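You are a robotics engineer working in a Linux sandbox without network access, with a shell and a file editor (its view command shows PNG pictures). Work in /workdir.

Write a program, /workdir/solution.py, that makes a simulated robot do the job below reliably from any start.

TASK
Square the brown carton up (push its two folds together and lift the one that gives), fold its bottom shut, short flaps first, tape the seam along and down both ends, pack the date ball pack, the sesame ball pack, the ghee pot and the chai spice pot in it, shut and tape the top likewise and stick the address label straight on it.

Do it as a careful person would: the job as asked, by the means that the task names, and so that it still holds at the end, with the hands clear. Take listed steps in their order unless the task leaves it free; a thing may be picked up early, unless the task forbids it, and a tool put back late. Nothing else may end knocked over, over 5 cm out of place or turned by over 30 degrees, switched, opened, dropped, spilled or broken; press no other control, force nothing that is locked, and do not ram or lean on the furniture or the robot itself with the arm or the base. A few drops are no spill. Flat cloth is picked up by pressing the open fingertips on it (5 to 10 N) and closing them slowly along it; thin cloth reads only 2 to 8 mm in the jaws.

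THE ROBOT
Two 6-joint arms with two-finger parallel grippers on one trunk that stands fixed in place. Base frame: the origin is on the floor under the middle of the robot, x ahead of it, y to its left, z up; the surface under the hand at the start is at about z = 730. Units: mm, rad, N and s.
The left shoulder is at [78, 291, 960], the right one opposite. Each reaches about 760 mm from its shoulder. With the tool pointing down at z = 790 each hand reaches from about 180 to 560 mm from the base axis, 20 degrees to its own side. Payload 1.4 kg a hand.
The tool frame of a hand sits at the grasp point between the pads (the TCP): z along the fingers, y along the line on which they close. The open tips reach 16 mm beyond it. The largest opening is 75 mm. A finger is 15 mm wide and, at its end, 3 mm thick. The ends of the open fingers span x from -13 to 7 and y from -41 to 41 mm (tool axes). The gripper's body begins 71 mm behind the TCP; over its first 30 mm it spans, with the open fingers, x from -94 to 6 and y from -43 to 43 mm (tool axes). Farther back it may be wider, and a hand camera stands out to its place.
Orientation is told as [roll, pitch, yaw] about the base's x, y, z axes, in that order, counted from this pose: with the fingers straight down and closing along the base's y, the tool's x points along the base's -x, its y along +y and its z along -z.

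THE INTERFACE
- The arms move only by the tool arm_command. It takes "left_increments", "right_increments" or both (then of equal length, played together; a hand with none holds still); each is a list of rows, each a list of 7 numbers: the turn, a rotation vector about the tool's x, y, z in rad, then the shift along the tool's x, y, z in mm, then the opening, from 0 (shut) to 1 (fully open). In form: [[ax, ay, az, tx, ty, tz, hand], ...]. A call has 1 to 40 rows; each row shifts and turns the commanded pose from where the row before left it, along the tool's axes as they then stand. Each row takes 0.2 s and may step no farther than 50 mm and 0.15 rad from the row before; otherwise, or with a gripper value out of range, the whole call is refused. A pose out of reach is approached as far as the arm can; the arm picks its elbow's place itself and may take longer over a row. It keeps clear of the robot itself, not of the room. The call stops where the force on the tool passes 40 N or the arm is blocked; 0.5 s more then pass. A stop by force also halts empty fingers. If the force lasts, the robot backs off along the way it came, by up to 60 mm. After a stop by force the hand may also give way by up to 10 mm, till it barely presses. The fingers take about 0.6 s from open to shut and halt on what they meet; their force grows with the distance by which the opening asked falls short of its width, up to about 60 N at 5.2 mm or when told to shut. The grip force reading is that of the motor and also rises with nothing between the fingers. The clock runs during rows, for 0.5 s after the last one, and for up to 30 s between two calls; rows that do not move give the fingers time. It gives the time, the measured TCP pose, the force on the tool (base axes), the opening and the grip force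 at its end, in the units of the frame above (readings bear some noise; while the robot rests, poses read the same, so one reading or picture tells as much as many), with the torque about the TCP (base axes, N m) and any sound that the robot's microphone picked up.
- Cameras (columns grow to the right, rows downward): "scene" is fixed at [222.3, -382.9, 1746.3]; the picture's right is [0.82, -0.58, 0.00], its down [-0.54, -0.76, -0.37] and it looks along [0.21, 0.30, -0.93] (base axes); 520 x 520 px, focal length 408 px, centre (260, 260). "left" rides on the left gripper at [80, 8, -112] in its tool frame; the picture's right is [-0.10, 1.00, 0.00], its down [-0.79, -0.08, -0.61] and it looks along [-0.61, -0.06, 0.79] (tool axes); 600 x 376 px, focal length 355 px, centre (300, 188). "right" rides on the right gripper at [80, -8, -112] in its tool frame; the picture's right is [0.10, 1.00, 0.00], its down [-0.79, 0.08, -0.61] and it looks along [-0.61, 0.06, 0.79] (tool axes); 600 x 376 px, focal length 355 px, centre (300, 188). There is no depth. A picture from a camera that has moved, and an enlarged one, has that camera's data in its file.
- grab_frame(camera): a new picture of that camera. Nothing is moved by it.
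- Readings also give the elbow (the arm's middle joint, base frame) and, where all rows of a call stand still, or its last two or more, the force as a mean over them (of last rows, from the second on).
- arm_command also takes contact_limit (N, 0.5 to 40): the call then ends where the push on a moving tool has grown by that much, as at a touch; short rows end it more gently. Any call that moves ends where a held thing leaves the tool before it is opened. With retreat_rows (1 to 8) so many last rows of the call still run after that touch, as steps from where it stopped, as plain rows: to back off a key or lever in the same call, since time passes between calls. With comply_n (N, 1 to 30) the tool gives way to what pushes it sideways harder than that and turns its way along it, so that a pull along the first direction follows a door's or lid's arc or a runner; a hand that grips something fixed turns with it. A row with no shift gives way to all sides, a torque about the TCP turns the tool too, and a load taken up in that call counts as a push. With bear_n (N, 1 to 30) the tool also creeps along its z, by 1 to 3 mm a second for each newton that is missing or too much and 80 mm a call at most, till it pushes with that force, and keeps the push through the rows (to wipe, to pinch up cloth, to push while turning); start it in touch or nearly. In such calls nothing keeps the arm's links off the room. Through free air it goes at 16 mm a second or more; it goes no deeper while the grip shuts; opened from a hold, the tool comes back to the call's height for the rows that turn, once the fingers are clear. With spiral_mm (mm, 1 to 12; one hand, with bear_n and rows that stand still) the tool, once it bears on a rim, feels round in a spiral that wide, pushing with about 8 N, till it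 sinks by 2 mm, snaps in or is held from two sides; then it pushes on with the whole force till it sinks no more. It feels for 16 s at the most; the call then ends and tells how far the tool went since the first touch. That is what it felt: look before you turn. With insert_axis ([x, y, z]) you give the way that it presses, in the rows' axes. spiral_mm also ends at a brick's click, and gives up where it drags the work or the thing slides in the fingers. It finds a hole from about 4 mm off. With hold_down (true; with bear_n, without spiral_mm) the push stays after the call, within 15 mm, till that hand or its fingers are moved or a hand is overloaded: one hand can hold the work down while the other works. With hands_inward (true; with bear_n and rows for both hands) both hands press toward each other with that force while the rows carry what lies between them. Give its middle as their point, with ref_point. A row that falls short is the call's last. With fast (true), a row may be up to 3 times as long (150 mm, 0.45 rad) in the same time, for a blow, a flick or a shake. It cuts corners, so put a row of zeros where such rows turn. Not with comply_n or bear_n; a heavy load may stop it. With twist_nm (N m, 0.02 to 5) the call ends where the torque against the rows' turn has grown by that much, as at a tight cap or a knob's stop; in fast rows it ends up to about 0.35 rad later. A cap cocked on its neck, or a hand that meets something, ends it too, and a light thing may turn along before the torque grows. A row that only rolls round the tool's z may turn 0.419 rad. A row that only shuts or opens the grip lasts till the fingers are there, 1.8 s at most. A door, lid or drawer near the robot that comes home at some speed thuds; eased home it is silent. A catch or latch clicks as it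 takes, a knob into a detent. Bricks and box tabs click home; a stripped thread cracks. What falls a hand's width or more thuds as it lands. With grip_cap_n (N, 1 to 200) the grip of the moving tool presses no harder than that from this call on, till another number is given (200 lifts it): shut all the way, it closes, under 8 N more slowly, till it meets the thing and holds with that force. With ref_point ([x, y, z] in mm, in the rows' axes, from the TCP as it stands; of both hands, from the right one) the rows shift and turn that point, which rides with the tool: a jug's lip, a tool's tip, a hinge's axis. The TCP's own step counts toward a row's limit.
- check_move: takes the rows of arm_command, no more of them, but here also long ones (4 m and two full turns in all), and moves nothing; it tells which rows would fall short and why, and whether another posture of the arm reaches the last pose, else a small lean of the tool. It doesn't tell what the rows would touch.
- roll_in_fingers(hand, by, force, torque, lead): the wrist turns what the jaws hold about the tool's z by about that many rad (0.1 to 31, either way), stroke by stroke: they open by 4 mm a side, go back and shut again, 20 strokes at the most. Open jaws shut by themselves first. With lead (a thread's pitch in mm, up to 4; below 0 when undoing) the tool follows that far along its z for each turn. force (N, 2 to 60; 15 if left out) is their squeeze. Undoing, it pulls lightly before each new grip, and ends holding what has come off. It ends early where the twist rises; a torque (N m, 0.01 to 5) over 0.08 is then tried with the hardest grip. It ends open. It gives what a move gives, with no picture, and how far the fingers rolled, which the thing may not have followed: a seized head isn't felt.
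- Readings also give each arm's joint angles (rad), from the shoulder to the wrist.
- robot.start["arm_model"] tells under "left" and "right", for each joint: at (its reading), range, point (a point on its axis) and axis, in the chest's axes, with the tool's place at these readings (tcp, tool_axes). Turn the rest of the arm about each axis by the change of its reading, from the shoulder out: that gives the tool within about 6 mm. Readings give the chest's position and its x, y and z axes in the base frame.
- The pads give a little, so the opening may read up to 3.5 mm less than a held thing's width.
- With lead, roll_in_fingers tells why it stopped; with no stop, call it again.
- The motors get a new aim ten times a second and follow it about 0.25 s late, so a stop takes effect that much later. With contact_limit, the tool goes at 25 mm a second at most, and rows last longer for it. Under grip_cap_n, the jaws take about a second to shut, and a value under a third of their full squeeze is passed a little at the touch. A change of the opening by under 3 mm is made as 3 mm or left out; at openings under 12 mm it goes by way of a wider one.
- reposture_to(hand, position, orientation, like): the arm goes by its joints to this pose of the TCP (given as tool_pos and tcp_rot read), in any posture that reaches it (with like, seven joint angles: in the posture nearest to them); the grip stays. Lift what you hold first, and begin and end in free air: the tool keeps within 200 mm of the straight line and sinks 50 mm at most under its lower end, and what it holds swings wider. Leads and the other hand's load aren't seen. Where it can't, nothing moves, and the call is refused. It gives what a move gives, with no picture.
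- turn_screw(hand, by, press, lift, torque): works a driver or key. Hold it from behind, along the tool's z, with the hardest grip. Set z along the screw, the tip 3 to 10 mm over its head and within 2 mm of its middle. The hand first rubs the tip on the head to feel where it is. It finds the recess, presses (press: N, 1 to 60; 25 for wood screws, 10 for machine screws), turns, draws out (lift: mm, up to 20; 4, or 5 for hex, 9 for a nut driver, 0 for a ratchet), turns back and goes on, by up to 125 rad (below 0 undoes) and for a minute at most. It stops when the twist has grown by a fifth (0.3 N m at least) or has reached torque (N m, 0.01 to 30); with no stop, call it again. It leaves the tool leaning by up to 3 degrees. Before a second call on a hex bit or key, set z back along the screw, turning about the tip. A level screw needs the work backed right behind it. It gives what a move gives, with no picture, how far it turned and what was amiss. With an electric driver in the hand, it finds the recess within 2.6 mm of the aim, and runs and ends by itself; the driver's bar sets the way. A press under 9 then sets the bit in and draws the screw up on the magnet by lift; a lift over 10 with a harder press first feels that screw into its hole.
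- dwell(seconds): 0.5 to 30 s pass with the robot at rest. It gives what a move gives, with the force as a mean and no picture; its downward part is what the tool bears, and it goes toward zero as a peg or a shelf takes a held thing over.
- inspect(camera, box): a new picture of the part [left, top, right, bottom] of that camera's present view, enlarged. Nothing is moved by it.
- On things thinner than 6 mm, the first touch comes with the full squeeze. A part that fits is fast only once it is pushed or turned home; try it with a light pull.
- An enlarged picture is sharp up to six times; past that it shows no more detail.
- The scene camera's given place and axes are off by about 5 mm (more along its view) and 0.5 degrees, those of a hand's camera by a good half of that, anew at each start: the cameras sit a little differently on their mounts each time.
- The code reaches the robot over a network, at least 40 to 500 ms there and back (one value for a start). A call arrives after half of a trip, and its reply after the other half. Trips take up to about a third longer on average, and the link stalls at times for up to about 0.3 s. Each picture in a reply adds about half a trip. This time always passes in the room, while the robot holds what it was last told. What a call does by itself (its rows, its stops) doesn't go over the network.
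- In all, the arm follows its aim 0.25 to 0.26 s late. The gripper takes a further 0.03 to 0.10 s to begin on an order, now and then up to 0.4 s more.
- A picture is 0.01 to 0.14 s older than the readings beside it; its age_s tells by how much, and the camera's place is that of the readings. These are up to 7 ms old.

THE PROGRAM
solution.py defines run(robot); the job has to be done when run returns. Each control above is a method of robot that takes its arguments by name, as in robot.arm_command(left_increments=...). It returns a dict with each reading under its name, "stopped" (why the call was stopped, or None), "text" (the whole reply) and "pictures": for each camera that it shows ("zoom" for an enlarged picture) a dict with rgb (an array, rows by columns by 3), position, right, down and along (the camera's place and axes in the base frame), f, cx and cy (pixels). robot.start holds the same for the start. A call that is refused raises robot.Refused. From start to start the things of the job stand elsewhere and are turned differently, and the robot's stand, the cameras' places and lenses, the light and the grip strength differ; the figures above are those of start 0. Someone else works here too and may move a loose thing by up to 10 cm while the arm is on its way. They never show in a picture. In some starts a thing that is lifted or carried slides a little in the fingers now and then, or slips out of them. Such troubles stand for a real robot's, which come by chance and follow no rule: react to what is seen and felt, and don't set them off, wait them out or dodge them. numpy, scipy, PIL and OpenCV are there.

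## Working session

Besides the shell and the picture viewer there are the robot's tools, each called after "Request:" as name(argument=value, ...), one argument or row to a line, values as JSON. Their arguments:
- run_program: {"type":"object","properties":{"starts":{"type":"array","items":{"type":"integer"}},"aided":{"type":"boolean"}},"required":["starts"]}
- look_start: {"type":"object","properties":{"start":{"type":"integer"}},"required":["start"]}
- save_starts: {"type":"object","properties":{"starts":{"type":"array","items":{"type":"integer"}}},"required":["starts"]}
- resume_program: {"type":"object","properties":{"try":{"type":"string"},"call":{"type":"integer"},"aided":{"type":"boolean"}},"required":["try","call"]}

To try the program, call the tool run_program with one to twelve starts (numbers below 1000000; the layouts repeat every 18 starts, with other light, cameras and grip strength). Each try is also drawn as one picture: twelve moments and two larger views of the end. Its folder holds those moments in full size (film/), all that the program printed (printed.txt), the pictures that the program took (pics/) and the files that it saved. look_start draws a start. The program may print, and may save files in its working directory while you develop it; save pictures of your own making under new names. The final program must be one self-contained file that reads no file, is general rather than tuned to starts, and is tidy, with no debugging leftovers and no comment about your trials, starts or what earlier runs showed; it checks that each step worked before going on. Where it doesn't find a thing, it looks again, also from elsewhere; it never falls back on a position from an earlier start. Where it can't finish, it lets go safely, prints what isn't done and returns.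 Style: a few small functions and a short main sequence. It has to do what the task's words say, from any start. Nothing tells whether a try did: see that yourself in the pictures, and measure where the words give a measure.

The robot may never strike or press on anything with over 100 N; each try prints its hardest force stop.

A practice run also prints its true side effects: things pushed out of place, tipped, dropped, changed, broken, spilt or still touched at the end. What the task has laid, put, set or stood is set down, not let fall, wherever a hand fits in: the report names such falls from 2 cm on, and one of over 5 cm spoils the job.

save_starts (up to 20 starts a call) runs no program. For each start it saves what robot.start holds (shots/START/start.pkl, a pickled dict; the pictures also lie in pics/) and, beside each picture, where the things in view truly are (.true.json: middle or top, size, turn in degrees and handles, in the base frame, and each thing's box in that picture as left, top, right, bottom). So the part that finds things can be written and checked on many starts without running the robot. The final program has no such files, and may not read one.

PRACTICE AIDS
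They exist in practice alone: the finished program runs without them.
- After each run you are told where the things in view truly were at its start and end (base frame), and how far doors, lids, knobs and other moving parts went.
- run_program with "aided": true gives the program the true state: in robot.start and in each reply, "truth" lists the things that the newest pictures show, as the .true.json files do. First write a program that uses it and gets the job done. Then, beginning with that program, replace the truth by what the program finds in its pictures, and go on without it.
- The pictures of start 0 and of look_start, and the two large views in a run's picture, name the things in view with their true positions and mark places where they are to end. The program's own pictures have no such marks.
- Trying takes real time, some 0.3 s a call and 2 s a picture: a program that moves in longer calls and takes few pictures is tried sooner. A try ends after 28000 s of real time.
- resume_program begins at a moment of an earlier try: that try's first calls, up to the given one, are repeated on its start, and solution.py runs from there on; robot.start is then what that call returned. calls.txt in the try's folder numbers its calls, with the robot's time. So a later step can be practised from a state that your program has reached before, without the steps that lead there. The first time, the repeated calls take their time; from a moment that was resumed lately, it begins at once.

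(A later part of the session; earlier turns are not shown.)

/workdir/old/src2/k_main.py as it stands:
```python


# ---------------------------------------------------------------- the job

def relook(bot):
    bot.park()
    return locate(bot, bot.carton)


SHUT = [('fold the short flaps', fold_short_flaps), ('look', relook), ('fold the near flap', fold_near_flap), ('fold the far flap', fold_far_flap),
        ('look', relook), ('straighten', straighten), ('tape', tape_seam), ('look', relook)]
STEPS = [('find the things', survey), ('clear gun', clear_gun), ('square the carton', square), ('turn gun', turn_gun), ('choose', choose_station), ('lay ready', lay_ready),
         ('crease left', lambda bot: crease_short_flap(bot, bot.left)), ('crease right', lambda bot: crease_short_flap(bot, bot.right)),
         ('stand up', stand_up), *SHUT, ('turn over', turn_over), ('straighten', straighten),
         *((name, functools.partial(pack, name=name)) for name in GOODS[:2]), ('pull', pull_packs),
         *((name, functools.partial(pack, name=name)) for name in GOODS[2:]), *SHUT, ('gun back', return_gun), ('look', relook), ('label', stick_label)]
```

```bash
cd /workdir && cat src/a_core.py src/b_see.py
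```

```text
"""Square up, tape, pack, seal and label a carton with two arms. Units: mm, N, degrees unless noted."""
import contextlib
import functools
import itertools
import re

import cv2
import numpy as np
from scipy.optimize import least_squares
from scipy.sparse.csgraph import dijkstra
from scipy.spatial import KDTree
from scipy.spatial.distance import cdist
from scipy.spatial.transform import Rotation


class Failed(Exception):
    """A step did not work out."""


# ---------------------------------------------------------------- geometry

EX, EY, EZ = np.eye(3)
DOWN = np.diag([-1., 1., -1.])
norm = np.linalg.norm


def dot(a, b):
    return (a * b).sum(-1)


def unit(v):
    return v / norm(v, axis=-1, keepdims=True)


def rot(vector):
    return Rotation.from_rotvec(vector).as_matrix()


def rotvec(R):
    return Rotation.from_matrix(R).as_rotvec()


def Rx(angle):
    return rot(np.multiply.outer(np.radians(angle), EX))


def Ry(angle):
    return rot(np.multiply.outer(np.radians(angle), EY))


def Rz(angle):
    return rot(np.multiply.outer(np.radians(angle), EZ))


def arc(angle, a, b):
    """The direction that lies `angle` from a toward b."""
    return np.cos(np.radians(angle)) * a + np.sin(np.radians(angle)) * b


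def heading(v):
    return np.degrees(np.arctan2(v[1], v[0]))


def frame(x, z):
    return np.column_stack([x, np.cross(z, x), z])


def grid(*values):
    """Every combination, as one array for each list of values."""
    return np.array(list(itertools.product(*values)), float).T


def box(centre, size, R=np.eye(3)):
    return np.array(centre, float), np.array(size, float) / 2, R


def camera_axes(picture):
    return np.column_stack([picture['right'], picture['down'], picture['along']])


def gaps(balls, boxes, others=()):
    """Distance of each ball (x, y, z, radius) from the nearest box or other ball."""
    points = balls[..., :3].reshape(-1, 3).T.astype(np.float32)
    best = np.full(points.shape[1], 500, np.float32)
    for centre, half, R in boxes:
        out = abs(np.float32(R.T) @ points - np.float32(centre @ R)[:, None]) - np.float32(half)[:, None]
        best = np.minimum(best, np.sqrt((np.maximum(out, 0) ** 2).sum(0)) + np.minimum(out.max(0), 0))
    others = np.reshape(others, (-1, 4))
    for radius in np.unique(others[:, 3]):
        near = KDTree(others[others[:, 3] == radius, :3]).query(points.T, distance_upper_bound=radius + 110)[0]
        best = np.minimum(best, near - radius)
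    return best.reshape(balls.shape[:-1]) - balls[..., 3]


# ---------------------------------------------------------------- arm model (joint angles in rad)

Q_LOW = np.array([-2.583, -1.535, .42, -1.535, .2, -2.059])
Q_HIGH = np.array([3.019, 2.059, 2.85, 1.535, 2.94, 2.059])
STIFFNESS = np.array([80, 80, 80, 10, 10, 10.])          # N m / rad of the joint servos
FRICTION = np.array([.4, .6, .6, .08, .05, .04])         # N m
FLEX = np.radians([.04, .04, .02, .4, .7, .7])           # per N m, unseen by the encoders
BACKLASH = np.radians([0, 0, 0, .15, .15, 0])
MOST_TRIM = np.array([3, 4, 3, 1.2, 1.2, .6]) / STIFFNESS
TIP = np.array([-3, 0, 16.])


def shoulder(side):
    return np.array([60, 300 * side, 960.])


def chain(side, q):
    """Tool position and axes, and each joint's point and axis."""
    q0, q1, q2, q3, q4, q5 = np.degrees(np.moveaxis(q, -1, 0))[..., None]
    out = arc(-side * q0, EX, EY)
    across, up = np.cross(EZ, out), EZ + 0 * out
    fore, hand, swing = q1 + q2 - 90, q1 + q2 + q3 - 90, side * (q4 - 90)
    base = shoulder(side) + 0 * out
    elbow = base + 20 * out + 264 * arc(q1, up, out)
    wrist = elbow + 245 * arc(fore, out, -up) + 60 * arc(fore, up, out)
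    ahead, above = arc(hand, out, -up), arc(hand, up, out)
    knuckle = wrist + 74 * ahead
    z = arc(swing, ahead, across)
    y = arc(-side * q5, arc(swing, across, -ahead), above)
    x = np.cross(y, z)
    return (knuckle + 166.3 * z + 44 * x, np.stack([x, y, z], -1),
            np.stack([base, base + 20 * out, elbow, wrist, knuckle, knuckle], -2),
            np.stack([-side * up, across, across, across, side * above, -side * z], -2))


def solve(side, p, R):
    """Joint angles for tool poses."""
    x, z = R[..., 0], R[..., 2]
    knuckle = p - 166.3 * z - 44 * x - shoulder(side)
    out = unit(knuckle * [1, 1, 0])
    pitch = np.arctan2(-z[..., 2], dot(z, out))
    r, h = dot(knuckle, out) - 20 - 74 * np.cos(pitch), knuckle[..., 2] + 74 * np.sin(pitch)
    span = np.hypot(r, h)
    q1 = np.arctan2(r, h) - np.arccos(np.clip((264 ** 2 + span ** 2 - 245 ** 2 - 60 ** 2) / (528 * span), -1, 1))
    fore = np.arctan2(264 * np.cos(q1) - h, r - 264 * np.sin(q1)) + np.arctan2(60, 245)
    level = -arc(np.degrees(pitch)[..., None], EZ, out)
    return np.stack([-side * np.arctan2(out[..., 1], out[..., 0]), q1, fore - q1 + np.pi / 2, pitch - fore,
                     np.pi / 2 + side * np.arcsin(np.clip(dot(z, np.cross(EZ, out)), -1, 1)),
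                     -side * np.arctan2(dot(np.cross(level, x), z), dot(level, x))], -1)


def torques(links, force, at):
    """Joint torques of a force that acts at a point of the tool."""
    p, R, points, axes = links
    return dot(np.cross((p + R @ at)[..., None, :] - points, np.asarray(force)[..., None, :]), axes) / 1000


def own_weight(links):
    _, R, points, axes = links
    middles = [*np.moveaxis(points[..., 1:, :] + points[..., [2, 3, 4, 5, 5], :], -2, 0) / 2]
    middles[4] = middles[4] + 80 * R[..., 2]
    return sum(dot(np.cross(c[..., None, :] - points, -9.81e-3 * mass * EZ), axes) * (np.arange(6) <= k + 1)
               for k, (mass, c) in enumerate(zip((1.2, 1., .45, .4, .7), middles)))


def hand_balls(opening):
    """The gripper and its camera as balls in the tool frame."""
    finger = ((14, 2, -11), (6, 3, -19), (-4, 4, -28), (-16, 5, -39), (-30, 7, -52), (-46, 9, -72), (-60, 11, -94))
    return np.array([(x, s * (opening / 2 + r), z, r) for z, r, back in finger for s in (1, -1)
                     for x in np.linspace(5 - r, back + r, 2 - back // 36)]
                    + [(x, y, -85, 17) for x in (-80, -56, -32, -8) for y in (-29, 0, 29)]
                    + [(-44, 0, -120, 36), (-44, 0, -150, 36), (88, 0, -120, 22)]
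                    + [(x, 0, -125, 9) for x in (5, 25, 45, 62)], float)


def link_balls(side, q):
    _, _, points, axes = chain(side, q)
    shares = ((1, .25), (1, .6), (2, 0), (2, .25), (2, .5), (2, .75), (3, 0), (3, .5), (4, 0))
    motor = points[..., 4, :] + 30 * side * axes[..., 4, :]
    centres = np.stack([(1 - k) * points[..., i, :] + k * points[..., i + 1, :] for i, k in shares] + [motor], -2)
    return np.concatenate([centres, np.full(centres.shape[:-1] + (1,), 44.)], -1)


class Arm:
    """One arm. `goal` is the true pose wanted of its working `point`, which is to push with `force`."""

    def __init__(self, hand, reply):
        self.hand, self.side = hand, 1 if hand == 'left' else -1
        self.errors = np.zeros(17)                       # joint offsets, base shift and tilt, camera shift and turn
        self.point, self.grip = TIP, 1.
        self.empty()
        self.read(reply)
        self.restart()
        (p, R), picture = self.reading, reply['pictures'][hand]
        self.mount = (picture['position'] - p) @ R, R.T @ camera_axes(picture)

    def read(self, reply):
        self.q = np.delete(reply[self.hand + '_joint angles'], 2)
        self.reading = (np.array(reply[self.hand + '_tool_pos'], float),
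                        Rotation.from_euler('xyz', reply[self.hand + '_tcp_rot']).as_matrix() @ DOWN)
        self.opening = reply[self.hand + '_opening']

    def restart(self):
        """Go on from where the arm stands, as the robot does after a stop."""
        self.command, self.force, self.trim = self.reading, np.zeros(3), np.zeros(6)
        self.goal = self.pose()

    def hold(self, thing, at, turn):
        """Note that the TCP holds a thing at this point of it, with these axes."""
        balls = thing.balls()
        self.load, self.grasp = thing, (at, turn)
        self.held = np.column_stack([(balls[:, :3] - at) @ turn, balls[:, 3]])
        self.mass, self.centre = thing.mass, (thing.heavy - at) @ turn

    def empty(self):
        self.load, self.held, self.mass, self.centre = None, np.zeros((0, 4)), 0, np.zeros(3)

    def strain(self, links, force):
        return torques(links, -9.81 * self.mass * EZ, self.centre) - torques(links, force, self.point)

    def bend(self, q, force):
        links = chain(self.side, q)
        load = own_weight(links) + self.strain(links, force)
        return self.errors[:6] + FLEX * load + BACKLASH * np.tanh(load / .1)

    def tool(self, q=None):
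        """The true tool pose at these joint readings."""
        q = self.q if q is None else q
        p, R = chain(self.side, q + self.bend(q, self.force))[:2]
        tilt, base = rot([*self.errors[9:11], 0]), shoulder(self.side)
        return (p - base) @ tilt.T + base + self.errors[6:9], tilt @ R

    def camera(self, tcp, R):
        return tcp + R @ (self.mount[0] + self.errors[11:14]), R @ rot(self.errors[14:]) @ self.mount[1]

    def pose(self):
        p, R = self.tool()
        return p + R @ self.point, R

    def correct(self, bear=np.zeros(3)):
        """Trim the command by what the point misses of its goal, except the way it bears on something."""
        miss = self.goal[0] - self.pose()[0]
        rest = (miss @ bear) * bear
        trim = self.trim + .7 * (self.motors(self.goal[0] - rest, self.goal[1], self.force)[0] - self.q)
        self.trim = trim / max(1, abs(trim / MOST_TRIM).max())
        return norm(miss - rest)

    def use(self, point):
        """Work with another point of the tool."""
        p, R = self.goal
        self.goal, self.point = (p + R @ (np.array(point) - self.point), R), np.array(point, float)

    def motors(self, p, R, force):
        """Joint readings at a true pose of the working point, and the command that holds it there."""
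        tilt, base = rot([*self.errors[9:11], 0]), shoulder(self.side)
        q = solve(self.side, (p - R @ self.point - base - self.errors[6:9]) @ tilt + base, tilt.T @ R)
        seen = q - self.bend(q, force)
        return seen, seen - self.strain(chain(self.side, q), force) / STIFFNESS

    def aim(self, p, R, force):
        command = self.motors(p, R, force)[1] + self.trim
        return chain(self.side, np.clip(command, Q_LOW + .004, Q_HIGH - .004))[:2]

    def effort(self, *ways):
        """The servos' torques beyond the load, and those of a newton along each of these ways; in units of joint friction."""
        links = chain(self.side, self.q)
        torque = STIFFNESS * (solve(self.side, *self.command) - self.q) + self.strain(links, np.zeros(3))
        return np.column_stack([torque, *(torques(links, way, self.point) for way in ways)]) / FRICTION[:, None]

    def felt(self):
        """The force that the working point exerts."""
        effort = self.effort(EX, EY, EZ)
        return np.linalg.lstsq(effort[:, 1:], effort[:, 0], rcond=None)[0]

    def margin(self, p, R, force=np.zeros(3)):
        """How far (rad) poses are from the arm's limits."""
        both = np.stack(self.motors(p, R, force))
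        knuckle = p - R @ (self.point + [44, 0, 166.3]) - shoulder(self.side)
        return np.minimum(np.minimum(both - Q_LOW, Q_HIGH - both).min((0, -1)), norm(knuckle[..., :2], axis=-1) / 200 - .6)

    def shape(self, grip=None):
        return np.vstack([hand_balls(75 * (self.grip if grip is None else grip)), self.held])

    def balls(self, p, R, grip=None):
        """The arm with its load, at poses of the working point."""
        shape, tcp = self.shape(grip), p - R @ self.point
        hand = tcp[..., None, :] + shape[:, :3] @ np.swapaxes(R, -1, -2)
        hand = np.concatenate([hand, np.broadcast_to(shape[:, 3:], hand.shape[:-1] + (1,))], -1)
        return np.concatenate([hand, link_balls(self.side, solve(self.side, tcp, R))], -2)

    def room(self, p, R, force, grip=None):
        """The arm where it is, and where its command lies as it pushes; the robot guards the latter."""
        tcp, turn = chain(self.side, solve(self.side, p - R @ self.point, R) - np.subtract(*self.motors(p, R, force)))[:2]
        return np.concatenate([self.balls(p, R, grip), self.balls(tcp + turn @ self.point, turn, grip)], -2)

    def slack(self, R, p, boxes, force=np.zeros(3), others=(), grip=None, **_):
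        """Clearance beyond a safety distance that shrinks to a touch at the working point."""
        reach = norm(self.shape(grip)[:, :3] - self.point, axis=1)
        wanted = np.append(np.clip(.2 * reach - 9, -9, 10), [15] * 10)
        slack = (gaps(self.balls(p, R, grip), boxes) - wanted).min(-1)
        return np.minimum(slack, gaps(self.room(p, R, force, grip), (), others).min(-1) - 22) if len(others) else slack


# ---------------------------------------------------------------- planning

TURNS = np.array([Rz(way) @ Ry(-tilt) @ Rz(yaw - way) @ DOWN for tilt in range(0, 78, 7) for yaw in range(-180, 180, 15)
                  for way in np.linspace(0, 360, int(tilt * .55) + 1, endpoint=False)])


def risk(margin, slack):
    return 1000 * np.maximum(.02 - margin, 0) + 80 * np.maximum(.12 - margin, 0) + 3 * np.maximum(.3 - margin, 0) \
        + np.maximum(-slack, 0) + np.maximum(10 - slack, 0) / 10


def apart(A, B):
    """Angles (rad) between all rotations of two sets."""
    return np.arccos(np.clip((np.float32(A.reshape(-1, 9) @ B.reshape(-1, 9).T) - 1) / 2, -1, 1))


def orient(arm, ways, turns=TURNS, steady=3.):
    """Give each waypoint (p, force, grip, boxes, others) the tool axes that keep clear and within reach.

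    A waypoint may bring its own `turns`, with a `p` and a `cost` for each, and the `axes` in which the tool
    is to stay steady. Returns the cost of the choice."""
    total, layers = None, []
    for way in ways:
        Rs, force = way.get('turns', turns), way.get('force', np.zeros(3))
        ps = np.broadcast_to(way['p'], (len(Rs), 3))
        margin, cost = arm.margin(ps, Rs, force), np.broadcast_to(way.get('cost', 0), len(Rs))
        fit = np.argsort(-margin)[:max(20, (margin > .03).sum())]
        ps, Rs = ps[fit], Rs[fit]
        cost = cost[fit] + risk(margin[fit], arm.slack(**dict(way, p=ps, R=Rs)))
        cost = cost + norm(np.subtract(*arm.motors(ps, Rs, force)), axis=-1) * 3
        best = np.argsort(cost)[:900]
        ps, Rs, cost, links = ps[best], Rs[best], cost[best], None
        local = way.get('axes', np.eye(3)).T @ Rs
        if layers:
            turn = apart(local, before)
            swerve = cdist(ps - way['p'].reshape(-1, 3).mean(0), layers[-1][0] - middle) / 100
            steps = total + steady * (turn + 4 * turn ** 2 + swerve + 4 * swerve ** 2)
            links, cost = steps.argmin(1), cost + steps.min(1)
        total, middle, before = cost, way['p'].reshape(-1, 3).mean(0), local
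        layers.append((ps, Rs, links))
    i = total.argmin()
    for way, (ps, Rs, links) in zip(ways[::-1], layers[::-1]):
        way['p'], way['R'], i = ps[i], Rs[i], None if links is None else links[i]
    return total.min()


def route(arm, p, R, boxes, others):
    """Waypoints to a pose, straight in joint space between detours that keep clear of everything."""
    poses = [arm.goal, (p, R)]
    for at, turn in poses[:2]:
        back, home = -turn[:, 2], unit((shoulder(arm.side) - at) * [1, 1, 0])
        poses += [(at + d * v, turn) for d in (40, 90, 160) for v in (EZ, back, EZ + home, back + EZ)]
    poses += [(shoulder(arm.side) + Rz(way) @ [r, 0, z], Rz(way) @ Ry(-tilt) @ Rz(roll) @ DOWN)
              for way in range(-60, 61, 20) for r, z, tilt in ((330, 0, 20), (420, 130, 55)) for roll in (-70, 0, 70)]
    at, turn = map(np.array, zip(*poses))
    nodes = solve(arm.side, at - turn @ arm.point, turn)[(arm.margin(at, turn) > .03) | (np.arange(len(at)) < 2)]
    length = norm((nodes[:, None] - nodes) * [500, 400, 300, 250, 200, 130], axis=-1)
    cost, legs = length + 40, {}
    for _ in range(250):
        before, path = dijkstra(cost, indices=0, return_predecessors=True)[1], [1]
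        while path[0]:
            path.insert(0, before[path[0]])
        unknown = [leg for leg in zip(path, path[1:]) if leg not in legs]
        for i, j in unknown:
            tcp, turn = chain(arm.side, np.linspace(nodes[i], nodes[j], int(length[i, j] / 14) + 2)[1:])[:2]
            at = tcp + turn @ arm.point
            balls = arm.balls(at, turn)
            gap = np.minimum(gaps(balls, boxes).min(-1), gaps(balls, (), others).min(-1))
            cost[i, j] += (np.maximum(28 - gap, 0) ** 2 / 6 + 300 * np.maximum(5 - gap, 0)
                           + 3000 * np.maximum(-arm.margin(at, turn), 0)).sum()
            legs[i, j] = [dict(p=a, R=b) for a, b in zip(at[::-3], turn[::-3])][::-1]
        if not unknown:
            break
    return [way for leg in zip(path, path[1:]) for way in legs[leg]]


# ---------------------------------------------------------------- fitting shapes to pictures

TINTS = dict(wood=(114, 83, 57), white=(107, 101, 98), cream=(108, 100, 82), purple=(91, 50, 59), orange=(122, 62, 17),
             green=(53, 96, 51), red=(128, 40, 32), slate=(62, 66, 72))


def shares(rgb):
    rgb = np.float32(rgb) + 1
    return rgb / rgb.sum(-1, keepdims=True)


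def blur(image, sigma):
    return cv2.GaussianBlur(image, (0, 0), sigma)


def white_balance(picture):
    """The gains that give the table top its own colour."""
    view = View(picture, picture['position'], camera_axes(picture))
    colours = shares(view.sample(picture['rgb'], grid(range(300, 700, 8), range(-500, 500, 8), [TABLE]).T[None])[0])
    colours = colours[colours[:, 0] - colours[:, 2] > .13]
    return shares(TINTS['wood']) / np.median(colours, 0) if len(colours) > 50 else 1


class View:
    """A picture with its camera's true place. What the arms' balls and these boxes cover is left out."""

    def __init__(self, picture, position, axes, gain=1, balls=np.zeros((0, 4)), boxes=()):
        self.picture, self.position, self.axes, self.f, self.gain = picture, position, axes, picture['f'], gain
        self.middle = np.array([picture['cx'], picture['cy']]) - .5
        self.free, self.blurred = np.ones(picture['rgb'].shape[:2], np.uint8), {}
        for corners, _ in solid_faces(boxes):
            cv2.fillConvexPoly(self.free, np.int32(self.project(corners)), 0)
        for (u, v), depth, r in zip(self.project(balls[:, :3]), (balls[:, :3] - position) @ axes[:, 2], balls[:, 3]):
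            if depth > 1.4 * r:
                cv2.circle(self.free, (int(u), int(v)), int(self.f * (r + 2) / depth), 0, -1)

    def project(self, points):
        local = (points - self.position) @ self.axes
        return self.middle + self.f * local[..., :2] / np.maximum(local[..., 2:], 1)

    def scale(self, point):
        """Pixels to the mm."""
        return self.f / max((point - self.position) @ self.axes[:, 2], 80)

    def sample(self, image, points):
        pixels = np.float32(self.project(points))
        return cv2.remap(image, pixels[..., 0], pixels[..., 1], cv2.INTER_CUBIC)

    def evidence(self):
        """Maps of edges in eight directions, then of each tint."""
        rgb = np.float32(self.picture['rgb'])
        y, x = np.mgrid[-7:8, -7:8]
        slopes = []
        for angle in np.arange(8) * 22.5:
            along, across = arc(angle, x, y), arc(angle, y, -x)
            kernel = across * np.exp(-across ** 2 / 2 - along ** 2 / 14)
            slopes.append(norm(cv2.filter2D(np.log(rgb + 8), -1, kernel / (kernel * across).sum()), axis=-1))
        busy = .012 + 2 * blur(np.max(slopes, 0), 3)
        edges = [np.clip((slopes[k] - slopes[k - 4]) / busy, 0, .7) - .08 for k in range(8)]
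        colour, tints = shares(blur(rgb, .8) * self.gain) - 1 / 3, []
        for tint in shares(list(TINTS.values())) - 1 / 3:
            depth = np.clip(colour @ tint / (tint @ tint), 1, 1.35)         # colours deepen in shadow
            tints.append(np.exp(-((colour - depth[..., None] * tint) ** 2).sum(-1) / .004) - .1)
        return [layer * self.free for layer in edges + tints]

    def evidence_at(self, points, ways, layers, sigma):
        """The evidence for edges that run these ways through the points, or for a tint (layers from 8 on)."""
        if sigma not in self.blurred:
            self.blurred[sigma] = np.pad([blur(layer, sigma) for layer in self.evidence], ((0, 0), (1, 1), (1, 1)))
        maps, pixels = self.blurred[sigma], self.project(points)
        du, dv = np.moveaxis(self.project(points + ways) - pixels, -1, 0)
        layers = np.where(layers < 8, np.rint(np.arctan2(dv, du) * 8 / np.pi).astype(int) % 8, layers)
        u, v = np.moveaxis(np.clip(np.rint(pixels) + 1, 0, np.array(maps.shape[:0:-1]) - 1).astype(int), -1, 0)
        return maps[layers, v, u]


def rectangle(centre, a, b):
    return np.array([centre + i * np.array(a) + j * np.array(b) for i, j in ((1, 1), (1, -1), (-1, -1), (-1, 1))], float)


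def disc(centre, radius):
    return centre + radius * Rz(np.arange(0, 360, 20.))[:, :, 0]


def solid_faces(boxes, tint=None):
    sides = [(centre, (R * half).T) for centre, half, R in boxes]
    return [(rectangle(centre + s * side[k], side[k - 1], side[k - 2]), tint) for centre, side in sides for k in range(3) for s in (1, -1)]


def samples(faces, spacing):
    """Points on the faces' edges with their directions, and points on tinted faces; with the map to look each up in."""
    found = []
    for corners, tint in faces:
        middle = corners.mean(0)
        for a, b in zip(corners, np.roll(corners, 1, 0)):
            count = int(norm(b - a) / spacing) + 1
            for i in range(count):
                p = a + (i + .5) / count * (b - a)
                found.append([*p, *unit(b - a), 0])
                if tint:
                    found.append([*(middle + (.85, .6, .75, .35)[len(found) // 2 % 4] * (p - middle)), *EX, 8 + list(TINTS).index(tint)])
    found = np.array(found)
    return found[:, :3], found[:, 3:6], found[:, 6].astype(int)


def visible(points, eye, boxes):
    free = np.ones(len(points), bool)
    for centre, half, R in boxes:
        start, ray = (points - centre) @ R, unit(eye - points) @ R + 1e-9
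        ends = (np.array([[-1], [1]])[..., None] * np.maximum(half - 1.5, .2) - start) / ray
        free &= np.maximum(ends.min(0).max(1), 4) > ends.max(0).min(1)
    return free


def placed(boxes, pose):
    turn = Rz(pose[3])
    return [(pose[:3] + turn @ centre, half, turn @ R) for centre, half, R in boxes]


class Judge:
    """Scores poses (x, y, z, yaw) of a shape, by those of its samples that the views show at a pose nearby."""

    def __init__(self, views, faces, solids, pose, step):
        size = np.ptp(np.vstack([corners for corners, _ in faces]), axis=0).max()
        points, ways, layers = samples(faces, min(size / 5, 3 + 2.5 * step))
        at, self.parts = points @ Rz(pose[3]).T + pose[:3], []
        for view in views:
            seen = visible(at, view.position, placed(solids, pose))
            sigma = 2 ** np.rint(np.log2(max(.45 * step * view.scale(pose[:3]), .5)))
            self.parts.append((view, points[seen], ways[seen], layers[seen], sigma))
        self.tinted = np.concatenate([part[3] for part in self.parts]) >= 8

    def evidence(self, poses):
        turns = Rz(poses[:, 3]).transpose(0, 2, 1)
        return np.hstack([view.evidence_at(points @ turns + poses[:, None, :3], ways @ turns, layers, sigma)
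                          for view, points, ways, layers, sigma in self.parts])

    def scores(self, poses):
        """A wrong tint counts more than a missing edge."""
        batches = map(self.evidence, np.array_split(poses, len(poses) // 1500 + 1))
        return np.concatenate([found.sum(1) + 3 * np.minimum(found[:, self.tinted], 0).sum(1) for found in batches])

    def sureness(self, pose):
        """Over 1 where both the edges and the tints are found well enough."""
        found = self.evidence(pose[None])[0]
        shown = np.concatenate([view.sample(view.free, points[None] @ Rz(pose[3]).T + pose[:3])[0] for view, points, *_ in self.parts])
        return min(found[kind].sum() / max(shown[kind].sum(), .45 * kind.sum() / len(self.parts)) / enough
                   for kind, enough in ((~self.tinted, .12), (self.tinted, .2)) if kind.any())


def fit(views, thing, reach, turn):
    """A thing's best pose within reach (x and y) and turn of where it is thought to be; its score, and how sure it is."""
    radius = max(norm(corners[:, :2], axis=1).max() for corners, _ in thing.faces)
    stride = np.array([1, 1, 0, min(57 / radius, turn)])
    step = first = 4 if np.max(reach) < 30 else 8 if np.max(reach) < 200 else 12
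    spans = np.ceil([*np.broadcast_to(reach, 2), 0, turn] / np.maximum(stride * step, 1e-9))
    best, moves = thing.pose[None], grid(*(np.arange(-n, n + 1) for n in spans)).T
    while step > .4:
        judge = Judge(views, thing.faces, thing.solids, best[0], step)
        for _ in range(1 if step == first else 3):
            poses = np.unique((best[:, None] + moves * stride * step).reshape(-1, 4).round(2), axis=0)
            best = poses[np.argsort(-judge.scores(poses))[:int(8 * min(step, 5) ** 2)]]
        moves, step = grid((-1, 0, 1), (-1, 0, 1), (0,), (-1, 0, 1)).T, step / 2
    return best[0], judge.scores(best[:1])[0], judge.sureness(best[0])
```

```bash
cd /workdir && cat src/c_things.py src/d_bot.py
```

```text
# ---------------------------------------------------------------- the things

TABLE = 730
WALLS = (112, 76.5)          # from the carton's middle to its end walls and to its long walls
HINGES = (48, 52)            # and to the creases of its short and its long flaps
FLAP = 74
SHORT, LONG = 0, 1
FLAPS = list(itertools.product((1, -1), (SHORT, LONG), (1, -1)))             # end, kind, side
FLAT = 2                     # the angle between the flat carton's walls
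HALF_HEIGHT = 54             # of the shut carton


class Thing:
    """A loose thing: the boxes that it fills and the faces that it is known by, in its own frame."""

    def __init__(self, name, z, solids, faces, turn=30, mass=0, heavy=(0, 0, 0)):
        self.name, self.solids, self.faces, self.turn = name, solids, faces, turn
        self.pose, self.mass, self.heavy = np.array([500, -130, z, 0.]), mass, np.array(heavy, float)

    @property
    def centre(self):
        return self.pose[:3]

    @property
    def axes(self):
        return Rz(self.pose[3])

    @property
    def size(self):
        return 2 * self.solids[0][1]

    def boxes(self):
        return placed(self.solids, self.pose)

    def corners(self):
        return np.vstack([corners for corners, _ in self.faces]) @ Rz(self.pose[3]).T + self.centre

    def balls(self):
        found = []
        for centre, half, _ in self.solids:
            r = min(*half, 18)
            found += [(*(centre + p), r + 2) for p in grid(*(np.linspace(r - h, h - r, int((h - r) / 15 + 1.9)) for h in half)).T]
        return np.array(found)


class Carton(Thing):
    """The squared carton. Its axes run along it, across it and toward the end that is being shut; its walls meet at `angle`."""

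    name, turn = 'carton', 30

    def __init__(self, spot, stance, angle, angles, contents=()):
        self.stance, self.angle, self.angles, self.contents = stance, angle, dict(angles), list(contents)
        low = min(corners[:, 2].min() for corners, _ in self.faces) - 2.5 * abs(stance[2, 1])
        self.pose = np.array([*spot[:2], TABLE - low, spot[-1]])

    def like(self, **changes):
        return Carton(**dict(spot=self.pose, stance=self.stance, angle=self.angle, angles=self.angles, contents=self.contents) | changes)

    @property
    def axes(self):
        return Rz(self.pose[3]) @ self.stance

    @property
    def solids(self):
        return self.plates()

    @property
    def faces(self):
        return [plate_face(plate) for plate in self.solids]

    def at(self, *local):
        return self.centre + self.axes @ np.array(local, float)

    def flap(self, kind, side, angle, end=1, axes=None):
        """From the middle to a flap's crease, the way the flap points, and its outward normal."""
        x, y, z = (self.axes if axes is None else axes).T
        middle, out = side * np.array([(x, arc(self.angle - 90, x, y)), (arc(self.angle, x, y), y)][kind])
        return WALLS[kind] * middle + HINGES[kind] * end * z, arc(angle, end * z, -out), arc(angle, out, end * z)

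    def plate(self, end, kind, side, angle):
        crease, along, normal = self.flap(kind, side, angle, end, self.stance)
        return box(crease + FLAP / 2 * along, (FLAP, (146, 218)[kind], 4), frame(along, normal))

    def plates(self, angles=()):
        walls = []
        for kind, side in itertools.product((SHORT, LONG), (1, -1)):
            crease, up, out = self.flap(kind, side, 0, 1, self.stance)
            walls.append(box(crease - HINGES[kind] * up, (2 * HINGES[kind], 2 * WALLS[1 - kind], 4), frame(up, out)))
        return walls + [self.plate(*flap, angle) for flap, angle in {**self.angles, **dict(angles)}.items()]

    def boxes(self, angles=()):
        return placed(self.contents + self.plates(angles), self.pose)


def plate_face(plate):
    centre, half, R = plate
    return rectangle(centre, half[0] * R[:, 0], half[1] * R[:, 1]), None


class Tube(Thing):
    """The carton as it lies, opened by an angle. Its x runs toward the top flaps, its y toward the fold that stays on the table."""

    def __init__(self, angle):
        folds = np.cumsum([(0, 186, -8), -222 * EY, 152 * arc(angle, -EY, EZ) + 3 * EZ, 222 * EY], 0)
        solids = [box((a + b) / 2, (249, norm(b - a) - 3, 4), frame(EX, np.cross(EX, unit(b - a)))) for a, b in zip(folds, np.roll(folds, 1, 0))]
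        faces = [plate_face((centre, half * [k, 1, 1], R)) for centre, half, R in solids for k in (1, .4)]
        super().__init__('carton', TABLE + 10, solids, faces, 40)
        self.angle = angle


def flat_carton():
    carton = Tube(FLAT)
    slots = [rectangle((87.5 * side, 35, 0), 37 * EX, 3 * EY) for side in (1, -1)]
    carton.faces = [(face, None) for face in (rectangle(0 * EZ, 125 * EX, 182.5 * EY), rectangle(0 * EZ, 50 * EX, 186 * EY), *slots, *slots)]
    carton.solids = [box((0, 0, -5), (249, 372, 10))]
    return carton


def ball_pack(name, tint):
    solids = [box((0, 0, 0), (135, 42, 38))]
    return Thing(name, TABLE + 31, solids, solid_faces(solids, tint) + [(rectangle(19 * EZ, 64.5 * EX, 18.5 * EY), None)], 90, .09)


def pot(name, tint, height, mass):
    return Thing(name, TABLE + 12 + height / 2, [box((0, 0, 0), (50, 50, height))], [(disc(height / 2 * EZ, 24), tint)], 0, mass)


def tape_gun():
    """Its x runs from the handle to the roller, its y toward the roll."""
    solids = [box((-90, -16.5, 2), (126, 21, 33)), box((35, 8, 0), (106, 106, 50)), box((112, -32, 0), (60, 40, 50))]
    discs = [(disc((35.5, 8.5, 24), 55), None), (disc((35.5, 8.5, 24), 38), 'red'), (disc((141.5, -51, 25), 12), None)]
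    return Thing('tape gun', TABLE + 29, solids, solid_faces(solids[:1], 'red') + discs, 50, .5, (20, 0, 0))


def address_label():
    """It lies on its feeder, and its end toward -x overhangs."""
    feeder, label = box((30.5, 0, -39), (109, 118, 72)), box((0, 0, -1), (114, 76, 2))
    return Thing('label', TABLE + 75, [feeder, label], solid_faces([feeder], 'slate') + [(rectangle(0 * EZ, 57 * EX, 38 * EY), 'white')], 45)


def leaflet():
    up, back = Ry(30)[:, 2], Ry(30)[:, 0]
    return Thing('leaflet', TABLE, [box(152 * up + 10 * back, (20, 420, 304), Ry(30))], [(rectangle(152 * up, 210 * EY, 152 * up), 'white')], 15)


def order_board():
    solids = [box((0, 0, 0), (170, 270, 12))]
    return Thing('board', TABLE + 6, solids, solid_faces(solids), 90)


# ---------------------------------------------------------------- motion

class Bot:
    """Both arms, the cameras, and what is known of the room."""

    def __init__(self, robot):
        self.robot, self.scene, self.scene_error = robot, robot.start['pictures']['scene'], np.zeros(6)
        self.arms = self.left, self.right = Arm('left', robot.start), Arm('right', robot.start)
        self.room = {'table': box((500, 0, TABLE - 100), (900, 2000, 200)), 'stand': box((0, 0, 790), (320, 920, 200)),
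                     'wall': box((500, max(440, self.left.goal[0][1] + 60) + 100, 1000), (1500, 200, 1000))}
        self.gains = {camera: white_balance(picture) for camera, picture in robot.start['pictures'].items()}
        self.things, self.heard, self.tries = {}, [], 0

    @property
    def carton(self):
        return self.things['carton']

    def boxes(self, *but):
        return [b for name, b in self.room.items() if name not in but] \
            + [b for name, thing in self.things.items() if name not in but for b in thing.boxes()]

    def other(self, arm):
        other = self.right if arm is self.left else self.left
        return other.room(*other.goal, other.force)

    def move(self, plans, step=25, **options):
        """Play waypoints (p, R, force, grip; what is left out stays) on one or both arms. False if stopped."""
        rows = {arm: [] for arm in plans}
        if not plans:
            return True
        for ways in zip(*plans.values()):
            ends = [(way.get('p', arm.goal[0]), way.get('R', arm.goal[1]), way.get('force', arm.force) * np.ones(3))
                    for arm, way in zip(plans, ways)]
            count = max(row_count(arm, end, step) for arm, end in zip(plans, ends))
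            for arm, way, end in zip(plans, ways, ends):
                arm.grip = way.get('grip', arm.grip)
                rows[arm] += make_rows(arm, end, count)
            for arm in plans:
                rows[arm] += [[0] * 6 + [arm.grip]] * (max(map(len, rows.values())) - len(rows[arm]))
        for i in range(0, len(rows[arm]), 40):
            try:
                reply = self.robot.arm_command(**{arm.hand + '_increments': rows[arm][i:i + 40] for arm in plans}, **options)
            except self.robot.Refused as refusal:
                for arm in plans:
                    arm.restart()
                raise Failed(refusal)
            if not self.heed(reply, plans):
                return False
        return True

    def heed(self, reply, moved):
        """Take in a reply. A stop resets the commands of both arms, so one that only held still takes its load up again."""
        self.heard += re.findall(r'\b(rip|snap)\b', reply['text'])
        short = reply['stopped'] or 'out of reach' in reply['text']
        for arm in self.arms:
            arm.read(reply)
            if short and arm in moved:
                arm.restart()
            elif reply['stopped']:
                arm.command = arm.reading
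        for arm in self.arms:
            if arm.load and (arm.opening < 10 or arm in moved and 'left the tool' in reply['text']):
                raise Failed(f'the {self.note_release(arm).name} has slipped from the fingers')
            if arm.load and reply['stopped'] and arm not in moved:
                self.go(arm)
        return not short

    def note_release(self, arm):
        """What the hand held now lies under it."""
        thing, (at, turn), (tcp, R) = arm.load, arm.grasp, arm.tool()
        axes = R @ turn.T
        thing.pose = np.r_[(tcp - axes @ at)[:2], thing.pose[2], heading(axes[:, 0])]
        self.things[thing.name] = thing
        arm.empty()
        return thing

    def go(self, arm, step=25, **way):
        return self.move({arm: [way]}, step)

    def jaws(self, arm, opening, force=200):
        """Open or shut, and wait till the fingers stand still."""
        for _ in range(6):
            before = arm.opening
            self.move({arm: [dict(grip=opening / 75), {}]}, grip_cap_n=force)
            if abs(arm.opening - before) < .6:
                break

    def settle(self, *arms, times=2):
        """Work off what the soft joints lag behind their goal."""
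        for _ in range(times):
            for arm in arms:
                arm.correct()
            self.move({arm: [{}] for arm in arms})

    def follow(self, plans, within=3.5, step=8):
        """Go through waypoints one at a time, making up for the load."""
        for ways in zip(*plans.values()):
            for _ in range(4):
                moved = self.move({arm: [way] for arm, way in zip(plans, ways)}, step)
                lag = max([arm.correct(way.get('bear', np.zeros(3))) for arm, way in zip(plans, ways)]) if moved else np.inf
                if lag < within:
                    break
            if lag > 28:
                raise Failed('a hand is held up')

    def relax(self, *arms):
        for arm in arms:
            arm.trim = np.zeros(6)
        self.move({arm: [dict(force=0)] for arm in arms}, 12)

    def travel(self, arm, p, R, grip=None):
        """Go through free air, around everything known."""
        arm.trim, arm.force = np.zeros(6), np.zeros(3)
        arm.grip = arm.grip if grip is None else grip
        for berth in (25, 60, 100):
            if self.move({arm: route(arm, p, R, self.boxes(), self.other(arm) + [0, 0, 0, berth])}, 40):
                return
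        raise Failed(f'the {arm.hand} arm is held up')

    def start(self, plans):
        """Bring each arm to the first of its waypoints."""
        for arm, (way, *_) in plans.items():
            self.travel(arm, way['p'], way['R'], way.get('grip'))
        self.settle(*plans)

    def park(self, *arms):
        """Swing outward, clear of the table and of the scene camera's view."""
        for arm in arms or self.arms:
            arm.use(TIP)
            turn = Rz(6 if arm.side > 0 else -112)
            p = shoulder(arm.side) + turn @ [245, 0, 10]
            if norm(p - arm.goal[0]) > 10:
                self.travel(arm, p, turn @ DOWN)

    def scene_camera(self, picture):
        return picture['position'] + self.scene_error[:3], rot(self.scene_error[3:]) @ camera_axes(picture)

    def balls(self):
        return np.vstack([arm.balls(*arm.pose(), arm.opening / 75) for arm in self.arms])

    def hand_view(self, arm):
        picture = self.robot.grab_frame(camera=arm.hand)['pictures'][arm.hand]
        return View(picture, *arm.camera(*arm.tool()), self.gains[arm.hand], self.balls())

    def scene_view(self, points, around=0, covered=()):
        """The part of the scene camera's view that holds these points and so many mm around them."""
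        whole = View(self.scene, *self.scene_camera(self.scene))
        pixels, size = whole.project(points), len(whole.free)
        side = np.clip(np.ptp(pixels, axis=0).max() + 2 * around * whole.scale(points.mean(0)), size / 6, size)
        corner = np.clip((pixels.min(0) + pixels.max(0) - side) / 2, 0, size - side)
        picture = self.robot.inspect(camera='scene', box=np.int32([*corner, *(corner + side)]).tolist())['pictures']['zoom']
        return View(picture, *self.scene_camera(picture), self.gains['scene'], self.balls(), covered)


def row_count(arm, end, step):
    p, R = arm.aim(*end)
    return int(max(norm(p - arm.command[0]) / step, norm(end[0] - arm.goal[0]) / step,
                   norm(rotvec(arm.command[1].T @ R)) / .12)) + 1


def make_rows(arm, end, count):
    """Increments that take the arm evenly from its goal and force to new ones."""
    (p0, R0), f0, (p1, R1, f1) = arm.goal, arm.force, end
    aim = arm.aim(p0, R0, f0)
    shift, turn, rows = arm.command[0] - aim[0], rotvec(arm.command[1] @ aim[1].T), []
    for k in np.arange(1, count + 1) / count:
        p, R = arm.aim(p0 + k * (p1 - p0), R0 @ rot(k * rotvec(R0.T @ R1)), f0 + k * (f1 - f0))
        p, R = p + (1 - k) * shift, rot((1 - k) * turn) @ R
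        last, axes = arm.command
        parts = int(max(norm(p - last) / 48, norm(rotvec(axes.T @ R)) / .145)) + 1
        part = rotvec(axes.T @ R) / parts
        rows += [[*part, *(axes @ rot(i * part)).T @ (p - last) / parts, arm.grip] for i in range(parts)]
        arm.command = p, R
    arm.goal, arm.force = (p1, R1), f1
    return np.array(rows).tolist()
```

```bash
cd /workdir && cat src/e_look.py src/k_main.py
```

```text
# ---------------------------------------------------------------- looking

def viewpoints(bot, arm, marks, normals, count):
    """Poses as unlike each other as can be, from which the hand's camera sees some of the marks."""
    rng = np.random.default_rng(bot.tries)
    p, R = rng.uniform((220, -600, 850), (560, 350, 1060), (24000, 3)), rng.choice(TURNS, 24000)
    at, axes = arm.camera(p - R @ arm.point, R)
    rays = marks - at[:, None]
    x, y, z = np.moveaxis(rays @ axes, -1, 0)
    seen = (abs(x) < .7 * z) & (-.42 * z < y) & (y < abs(x) * .5 - .2 * z) & (z < 620) & (dot(unit(rays), normals) < -.5)
    good = (seen.sum(1) >= 5) & (arm.margin(p, R) > .15)
    good[good] = arm.slack(R[good], p[good], bot.boxes(), others=bot.other(arm) + [0, 0, 0, 25]) > 30
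    if not good.any():
        raise Failed(f'the {arm.hand} camera cannot be brought to see')
    p, R, seen = p[good], R[good], seen[good]
    traits = np.column_stack([solve(arm.side, p - R @ arm.point, R) * [2, 2, 2, 1, 1, .6], seen @ marks / seen.sum(1)[:, None] / 300])
    chosen = [seen.sum(1).argmax()]
    while len(chosen) < count:
        chosen.append((cdist(traits, traits[chosen]).min(1) * np.minimum(seen.sum(1), 12) ** .3).argmax())
    tour = [chosen.pop(0)]
    while chosen:
        tour.append(chosen.pop(cdist(traits[tour[-1:], :6], traits[chosen, :6]).argmin()))
    return zip(p[tour], R[tour])


def glance(bot, shapes, arms, reach, turn):
    """Fit the shapes that a thing may have to new pictures, with the arms where they are. True if it is found."""
    name = shapes[0].name
    covered = [] if 'carton' in name else [b for other in {'leaflet', 'label', 'carton'} & set(bot.things) - {name} for b in bot.things[other].boxes()]
    bot.views = [bot.scene_view(np.vstack([shape.corners() for shape in shapes]), np.max(reach) + 15, covered), *map(bot.hand_view, arms)]
    pose, _, sure, shape = max(((*fit(bot.views, shape, reach, turn or shape.turn), shape) for shape in shapes), key=lambda found: found[1])
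    if sure > 1:
        shape.pose, bot.things[name] = pose, shape
    return sure > 1


def locate(bot, *shapes, arms=(), reach=110, turn=None):
    """Find a thing near where it was; else with the arms out of the way; else with a hand's camera, further off."""
    thing, wide = shapes[0], np.maximum(reach, 190)
    if glance(bot, shapes, arms, reach, turn):
        return bot.things[thing.name]
    bot.park()
    if glance(bot, shapes, (), wide, turn):
        return bot.things[thing.name]
    arm = bot.left if thing.centre[1] > -100 else bot.right
    marks = thing.centre + np.column_stack([*grid(*[np.linspace(-100, 100, 5)] * 2), np.zeros(25)])
    for p, R in viewpoints(bot, arm, marks, EZ, 5):
        bot.travel(arm, p, R, 1)
        if glance(bot, shapes, [arm], wide, turn):
            return bot.things[thing.name]
    raise Failed(f'the {thing.name} is not to be seen')


def approach(bot, thing, plan):
    """Bring the hands to the start of a plan, made anew whenever the thing turns out to have been moved."""
    confirmed = False
    for _ in range(4):
        plans, before = plan(), thing.pose
        bot.start(plans)
        there = glance(bot, [thing], plans, 110, None) or confirmed
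        if not there:
            locate(bot, thing)
        turn = Rz((thing.pose[3] - before[3] + 90) % 180 - 90)
        confirmed = norm(thing.centre - before[:3]) < 15 and turn[0, 0] > .99
        if there and confirmed:
            for way in itertools.chain(*plans.values()):
                way['p'], way['R'] = thing.centre + turn @ (way['p'] - before[:3]), turn @ way['R']
            bot.move({arm: ways[:1] for arm, ways in plans.items()})
            return plans
    raise Failed(f'the {thing.name} does not stay in its place')


def read_flaps(bot, kind, *angles):
    """Look at which of these angles the two upper flaps of a kind stand; in doubt, at the one that is expected."""
    bot.park()
    carton = locate(bot, bot.carton)

    def score(flap, angle):
        judges = (Judge(bot.views, [plate_face(carton.plate(*flap, a))], carton.plates({flap: a}), carton.pose, 3)
                  for a in range(angle - 5, angle + 5, 3))
        return max((judge.evidence(carton.pose[None]) - .06).sum() for judge in judges) + .7 * (angle == carton.angles[flap])
    for flap in (1, kind, 1), (1, kind, -1):
        carton.angles[flap] = max(angles, key=functools.partial(score, flap))
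    return {side: carton.angles[1, kind, side] for side in (1, -1)}


# ---------------------------------------------------------------- calibration

def lens_rays(view, pixels):
    return np.concatenate([(pixels - view.middle) / view.f, np.ones_like(pixels[..., :1])], -1)


class Print:
    """A printed flat face as the scene camera saw it, to be found again by the hands' cameras."""

    def __init__(self, view, corners):
        self.view, self.centre, self.corners = view, corners.mean(0), corners
        a, b = corners[0] - corners[3], corners[0] - corners[1]
        self.normal = unit(np.cross(a, b))
        self.normal *= np.sign(self.normal @ (view.position - self.centre))
        pitch = min(max(norm(a), norm(b)) / 220, 1)
        x, y = np.meshgrid(*(np.arange(-norm(side) / 2 - 90, norm(side) / 2 + 90, pitch) for side in (a, b)))
        self.points = self.centre + x[..., None] * unit(a) + y[..., None] * unit(b)
        inside = (abs(x) < norm(a) / 2 - 6 * pitch) & (abs(y) < norm(b) / 2 - 6 * pitch)
        self.image, free = self.flatten(view)
        mask = cv2.erode(free, np.ones((21, 21))) * inside
        self.keys = cv2.SIFT_create().detectAndCompute(self.image, mask)
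        corners = cv2.goodFeaturesToTrack(self.image, 80, .02, 14, mask=mask)
        self.spots = np.zeros((0, 2), int) if corners is None else corners[:, 0].astype(int)

    def flatten(self, view):
        return view.sample(cv2.cvtColor(view.picture['rgb'], cv2.COLOR_RGB2GRAY), self.points), view.sample(view.free, self.points)

    def match(self, view):
        """Rays of the scene camera and of this view to the same spots of the print; None if it is not in view."""
        image, free = self.flatten(view)
        keys = cv2.SIFT_create().detectAndCompute(image, free)
        if min(len(keys[0]), len(self.keys[0])) < 8:
            return None
        pairs = np.float32([(self.keys[0][a.queryIdx].pt, keys[0][a.trainIdx].pt) for a, b in
                            cv2.BFMatcher().knnMatch(self.keys[1], keys[1], 2) if a.distance < .85 * b.distance])
        warp, agree = cv2.findHomography(pairs[:, 0], pairs[:, 1], cv2.RANSAC, 3) if len(pairs) >= 8 else (None, None)
        if warp is None or agree.sum() < 7:
            return None
        pixels = cv2.warpPerspective(np.float32(view.project(self.points)), warp, image.shape[::-1], borderValue=(-9, -9),
                                     flags=cv2.INTER_LINEAR | cv2.WARP_INVERSE_MAP)
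        image = cv2.remap(cv2.cvtColor(view.picture['rgb'], cv2.COLOR_RGB2GRAY), pixels, None, cv2.INTER_CUBIC)
        mine, its = (blur(np.log(np.float32(i) + 8), 1.3) - blur(np.log(np.float32(i) + 8), 5) for i in (self.image, image))
        pairs = []
        for x, y in self.spots:
            alike = cv2.matchTemplate(its[y - 19:y + 20, x - 19:x + 20], mine[y - 13:y + 14, x - 13:x + 14], cv2.TM_CCOEFF_NORMED)
            _, best, _, (i, j) = cv2.minMaxLoc(alike)
            if best > .8 and 0 < i < 12 and 0 < j < 12:
                dx, dy = ((c - a) / (4 * b - 2 * a - 2 * c + 1e-9) for a, b, c in (alike[j, i - 1:i + 2], alike[j - 1:j + 2, i]))
                at = (x + i - 6 + dx, y + j - 6 + dy)
                pairs.append((self.view.project(self.points[y, x]), [cv2.getRectSubPix(c, (1, 1), at)[0, 0] for c in cv2.split(pixels)]))
        pairs = np.float32(pairs)
        agree = cv2.findHomography(pairs[:, 0], pairs[:, 1], cv2.RANSAC, 1)[1] if len(pairs) >= 10 else None
        if agree is None or agree.sum() < 10:
            return None
        pairs = pairs[agree[:, 0] > 0]
        pairs = pairs[np.linspace(0, len(pairs) - 1, 12).astype(int)]
        return lens_rays(self.view, pairs[:, 0]), lens_rays(view, pairs[:, 1])


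ARM_SPREAD = np.r_[[.05] * 6, [12] * 3, [.017] * 2, [3] * 3, [.007] * 3]
SCENE_SPREAD = np.r_[[6] * 3, [.01] * 3]
LEAFLET_SPREAD = 15, .03, .005


def adjust(bot, prints, matches):
    """Fit the errors of both arms and of the scene camera to the matches. Returns the typical miss in pixels."""
    spread = np.r_[SCENE_SPREAD, ARM_SPREAD, ARM_SPREAD, LEAFLET_SPREAD]

    def misses(x):
        bot.scene_error, bot.left.errors, bot.right.errors, sheet = np.split(x * spread, (6, 23, 40))
        eye, axes = bot.scene_camera(bot.scene)
        centres, normals = np.array([(p.centre, p.normal) for p in prints]).transpose(1, 0, 2)
        centres[0] += sheet[0] * EX
        normals[0] = rot([0, sheet[2], sheet[1]]) @ normals[0]
        found = []
        for arm in bot.arms:
            q, k, far, near = map(np.array, zip(*matches[arm]))
            rays = far @ axes.T
            points = eye + rays * (dot(centres[k] - eye, normals[k])[:, None] / dot(rays, normals[k, None]))[..., None]
            at, turn = arm.camera(*arm.tool(q))
            local = (points - at[:, None]) @ turn
            found.append(355 * (local / local[..., 2:] - near)[..., :2].reshape(len(q), -1))
        return np.sqrt((np.vstack(found) ** 2).mean(1, keepdims=True)), np.vstack(found)

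    x = np.zeros(len(spread))
    for doubt in (60, 15, 4, 1.5, 1.5):
        weights = .5 / (1 + (misses(x)[0] / doubt) ** 2)
        x = least_squares(lambda x: np.append(weights * misses(x)[1], x), x, max_nfev=4).x
    return np.median(misses(x)[0])


def calibrate(bot):
    """Show the leaflet, the label and the packs to the hands' cameras, and work out where the hands truly are."""
    tops = [bot.things[name].corners()[-4:] for name in ('leaflet', 'label', *GOODS[:2])]
    prints = [Print(bot.scene_view(corners, 30), corners) for corners in tops]
    marks = [(p.centre + a * (p.corners[0] - p.corners[3]) + b * (p.corners[0] - p.corners[1]), p.normal) for p in prints
             for a in np.linspace(-.36, .36, 5) for b in (np.linspace(-.36, .33, 4) if p is prints[0] else [0])]
    matches = {arm: [] for arm in bot.arms}
    for arm in bot.arms:
        arm.grip = 0
        for p, R in viewpoints(bot, arm, *map(np.array, zip(*marks)), 14):
            bot.travel(arm, p, R)
            view = bot.hand_view(arm)
            matches[arm] += [(arm.q, k, *rays) for k, rays in enumerate(p.match(view) for p in prints) if rays]
        bot.park(arm)
    if min(map(len, matches.values())) < 6 or adjust(bot, prints, matches) > 2:
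        raise Failed('the cameras do not agree')
    for arm in bot.arms:
        arm.goal = arm.pose()


GOODS = 'date ball pack', 'sesame ball pack', 'ghee pot', 'chai spice pot'


def survey(bot):
    """Find everything roughly, calibrate on it, and then find it closely."""
    bot.room.update(low=box((600, 0, 780), (760, 1400, 90)), high=box((760, -330, 870), (400, 560, 280)))
    bot.park()
    for thing in (leaflet(), address_label(), ball_pack(GOODS[0], 'purple'), ball_pack(GOODS[1], 'orange')):
        locate(bot, thing, reach=(300, 500))
    del bot.room['high']
    bot.room['low'] = box((600, 0, 760), (800, 1400, 60))
    calibrate(bot)
    for thing in bot.things.values():
        locate(bot, thing, reach=28, turn=5)
    packs = np.mean([bot.things[name].centre[:2] for name in GOODS[:2]], 0)
    for thing, near, reach in ((flat_carton(), (420, -230), 190), (tape_gun(), (420, -550), 190), (order_board(), packs, 110),
                               (pot(GOODS[2], 'cream', 42, .07), packs, 230), (pot(GOODS[3], 'green', 38, .04), packs, 230)):
        thing.pose[:2] = near
        locate(bot, thing, reach=reach)
    del bot.room['low']
    bot.gun_home = bot.things['tape gun'].pose


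# ---------------------------------------------------------------- the job

def attempt(bot, what, step):
    """Do a step, over again if its checks fail. False if it cannot be done."""
    for bot.tries in range(5):
        try:
            if bot.tries:
                withdraw(bot)
            step(bot)
            return True
        except Failed as trouble:
            print(f'Trouble while trying to {what}: {trouble}')
    with contextlib.suppress(Failed):
        withdraw(bot)
    return False


STEPS = (
    ('find the things', survey),
    ('make room beside the carton', clear_gun),
    ('square the carton up', square),
    ('lay the tape gun ready', turn_gun),
    ('find room for the carton', choose_spots),
    ('lay the carton ready', lay_ready),
    ('crease the left short flap', lambda bot: crease_short_flap(bot, 1)),
    ('crease the right short flap', lambda bot: crease_short_flap(bot, -1)),
    ('stand the carton bottom up', stand),
    ('fold the bottom shut', fold_shut),
    ('tape the bottom', tape_seam),
    ('turn the carton over', turn_over),
    ('pack the date ball pack', lambda bot: pack(bot, 'date ball pack')),
    ('pack the sesame ball pack', lambda bot: pack(bot, 'sesame ball pack')),
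    ('draw the packs clear of the flaps', pull_packs),
    ('pack the ghee pot', lambda bot: pack(bot, 'ghee pot')),
    ('pack the chai spice pot', lambda bot: pack(bot, 'chai spice pot')),
    ('fold the top shut', fold_shut),
    ('tape the top', tape_seam),
    ('put the tape gun back', lambda bot: move_gun(bot, bot.gun_home)),
    ('stick the label on', stick_label),
    ('get the label straight', check_label),
)


def run(robot):
    bot = Bot(robot)
    for done, (what, step) in enumerate(STEPS):
        if not attempt(bot, what, step):
            print('Not done:', '; '.join(what for what, _ in STEPS[done:]))
            return
    print('The carton is packed, taped and labelled.')
```

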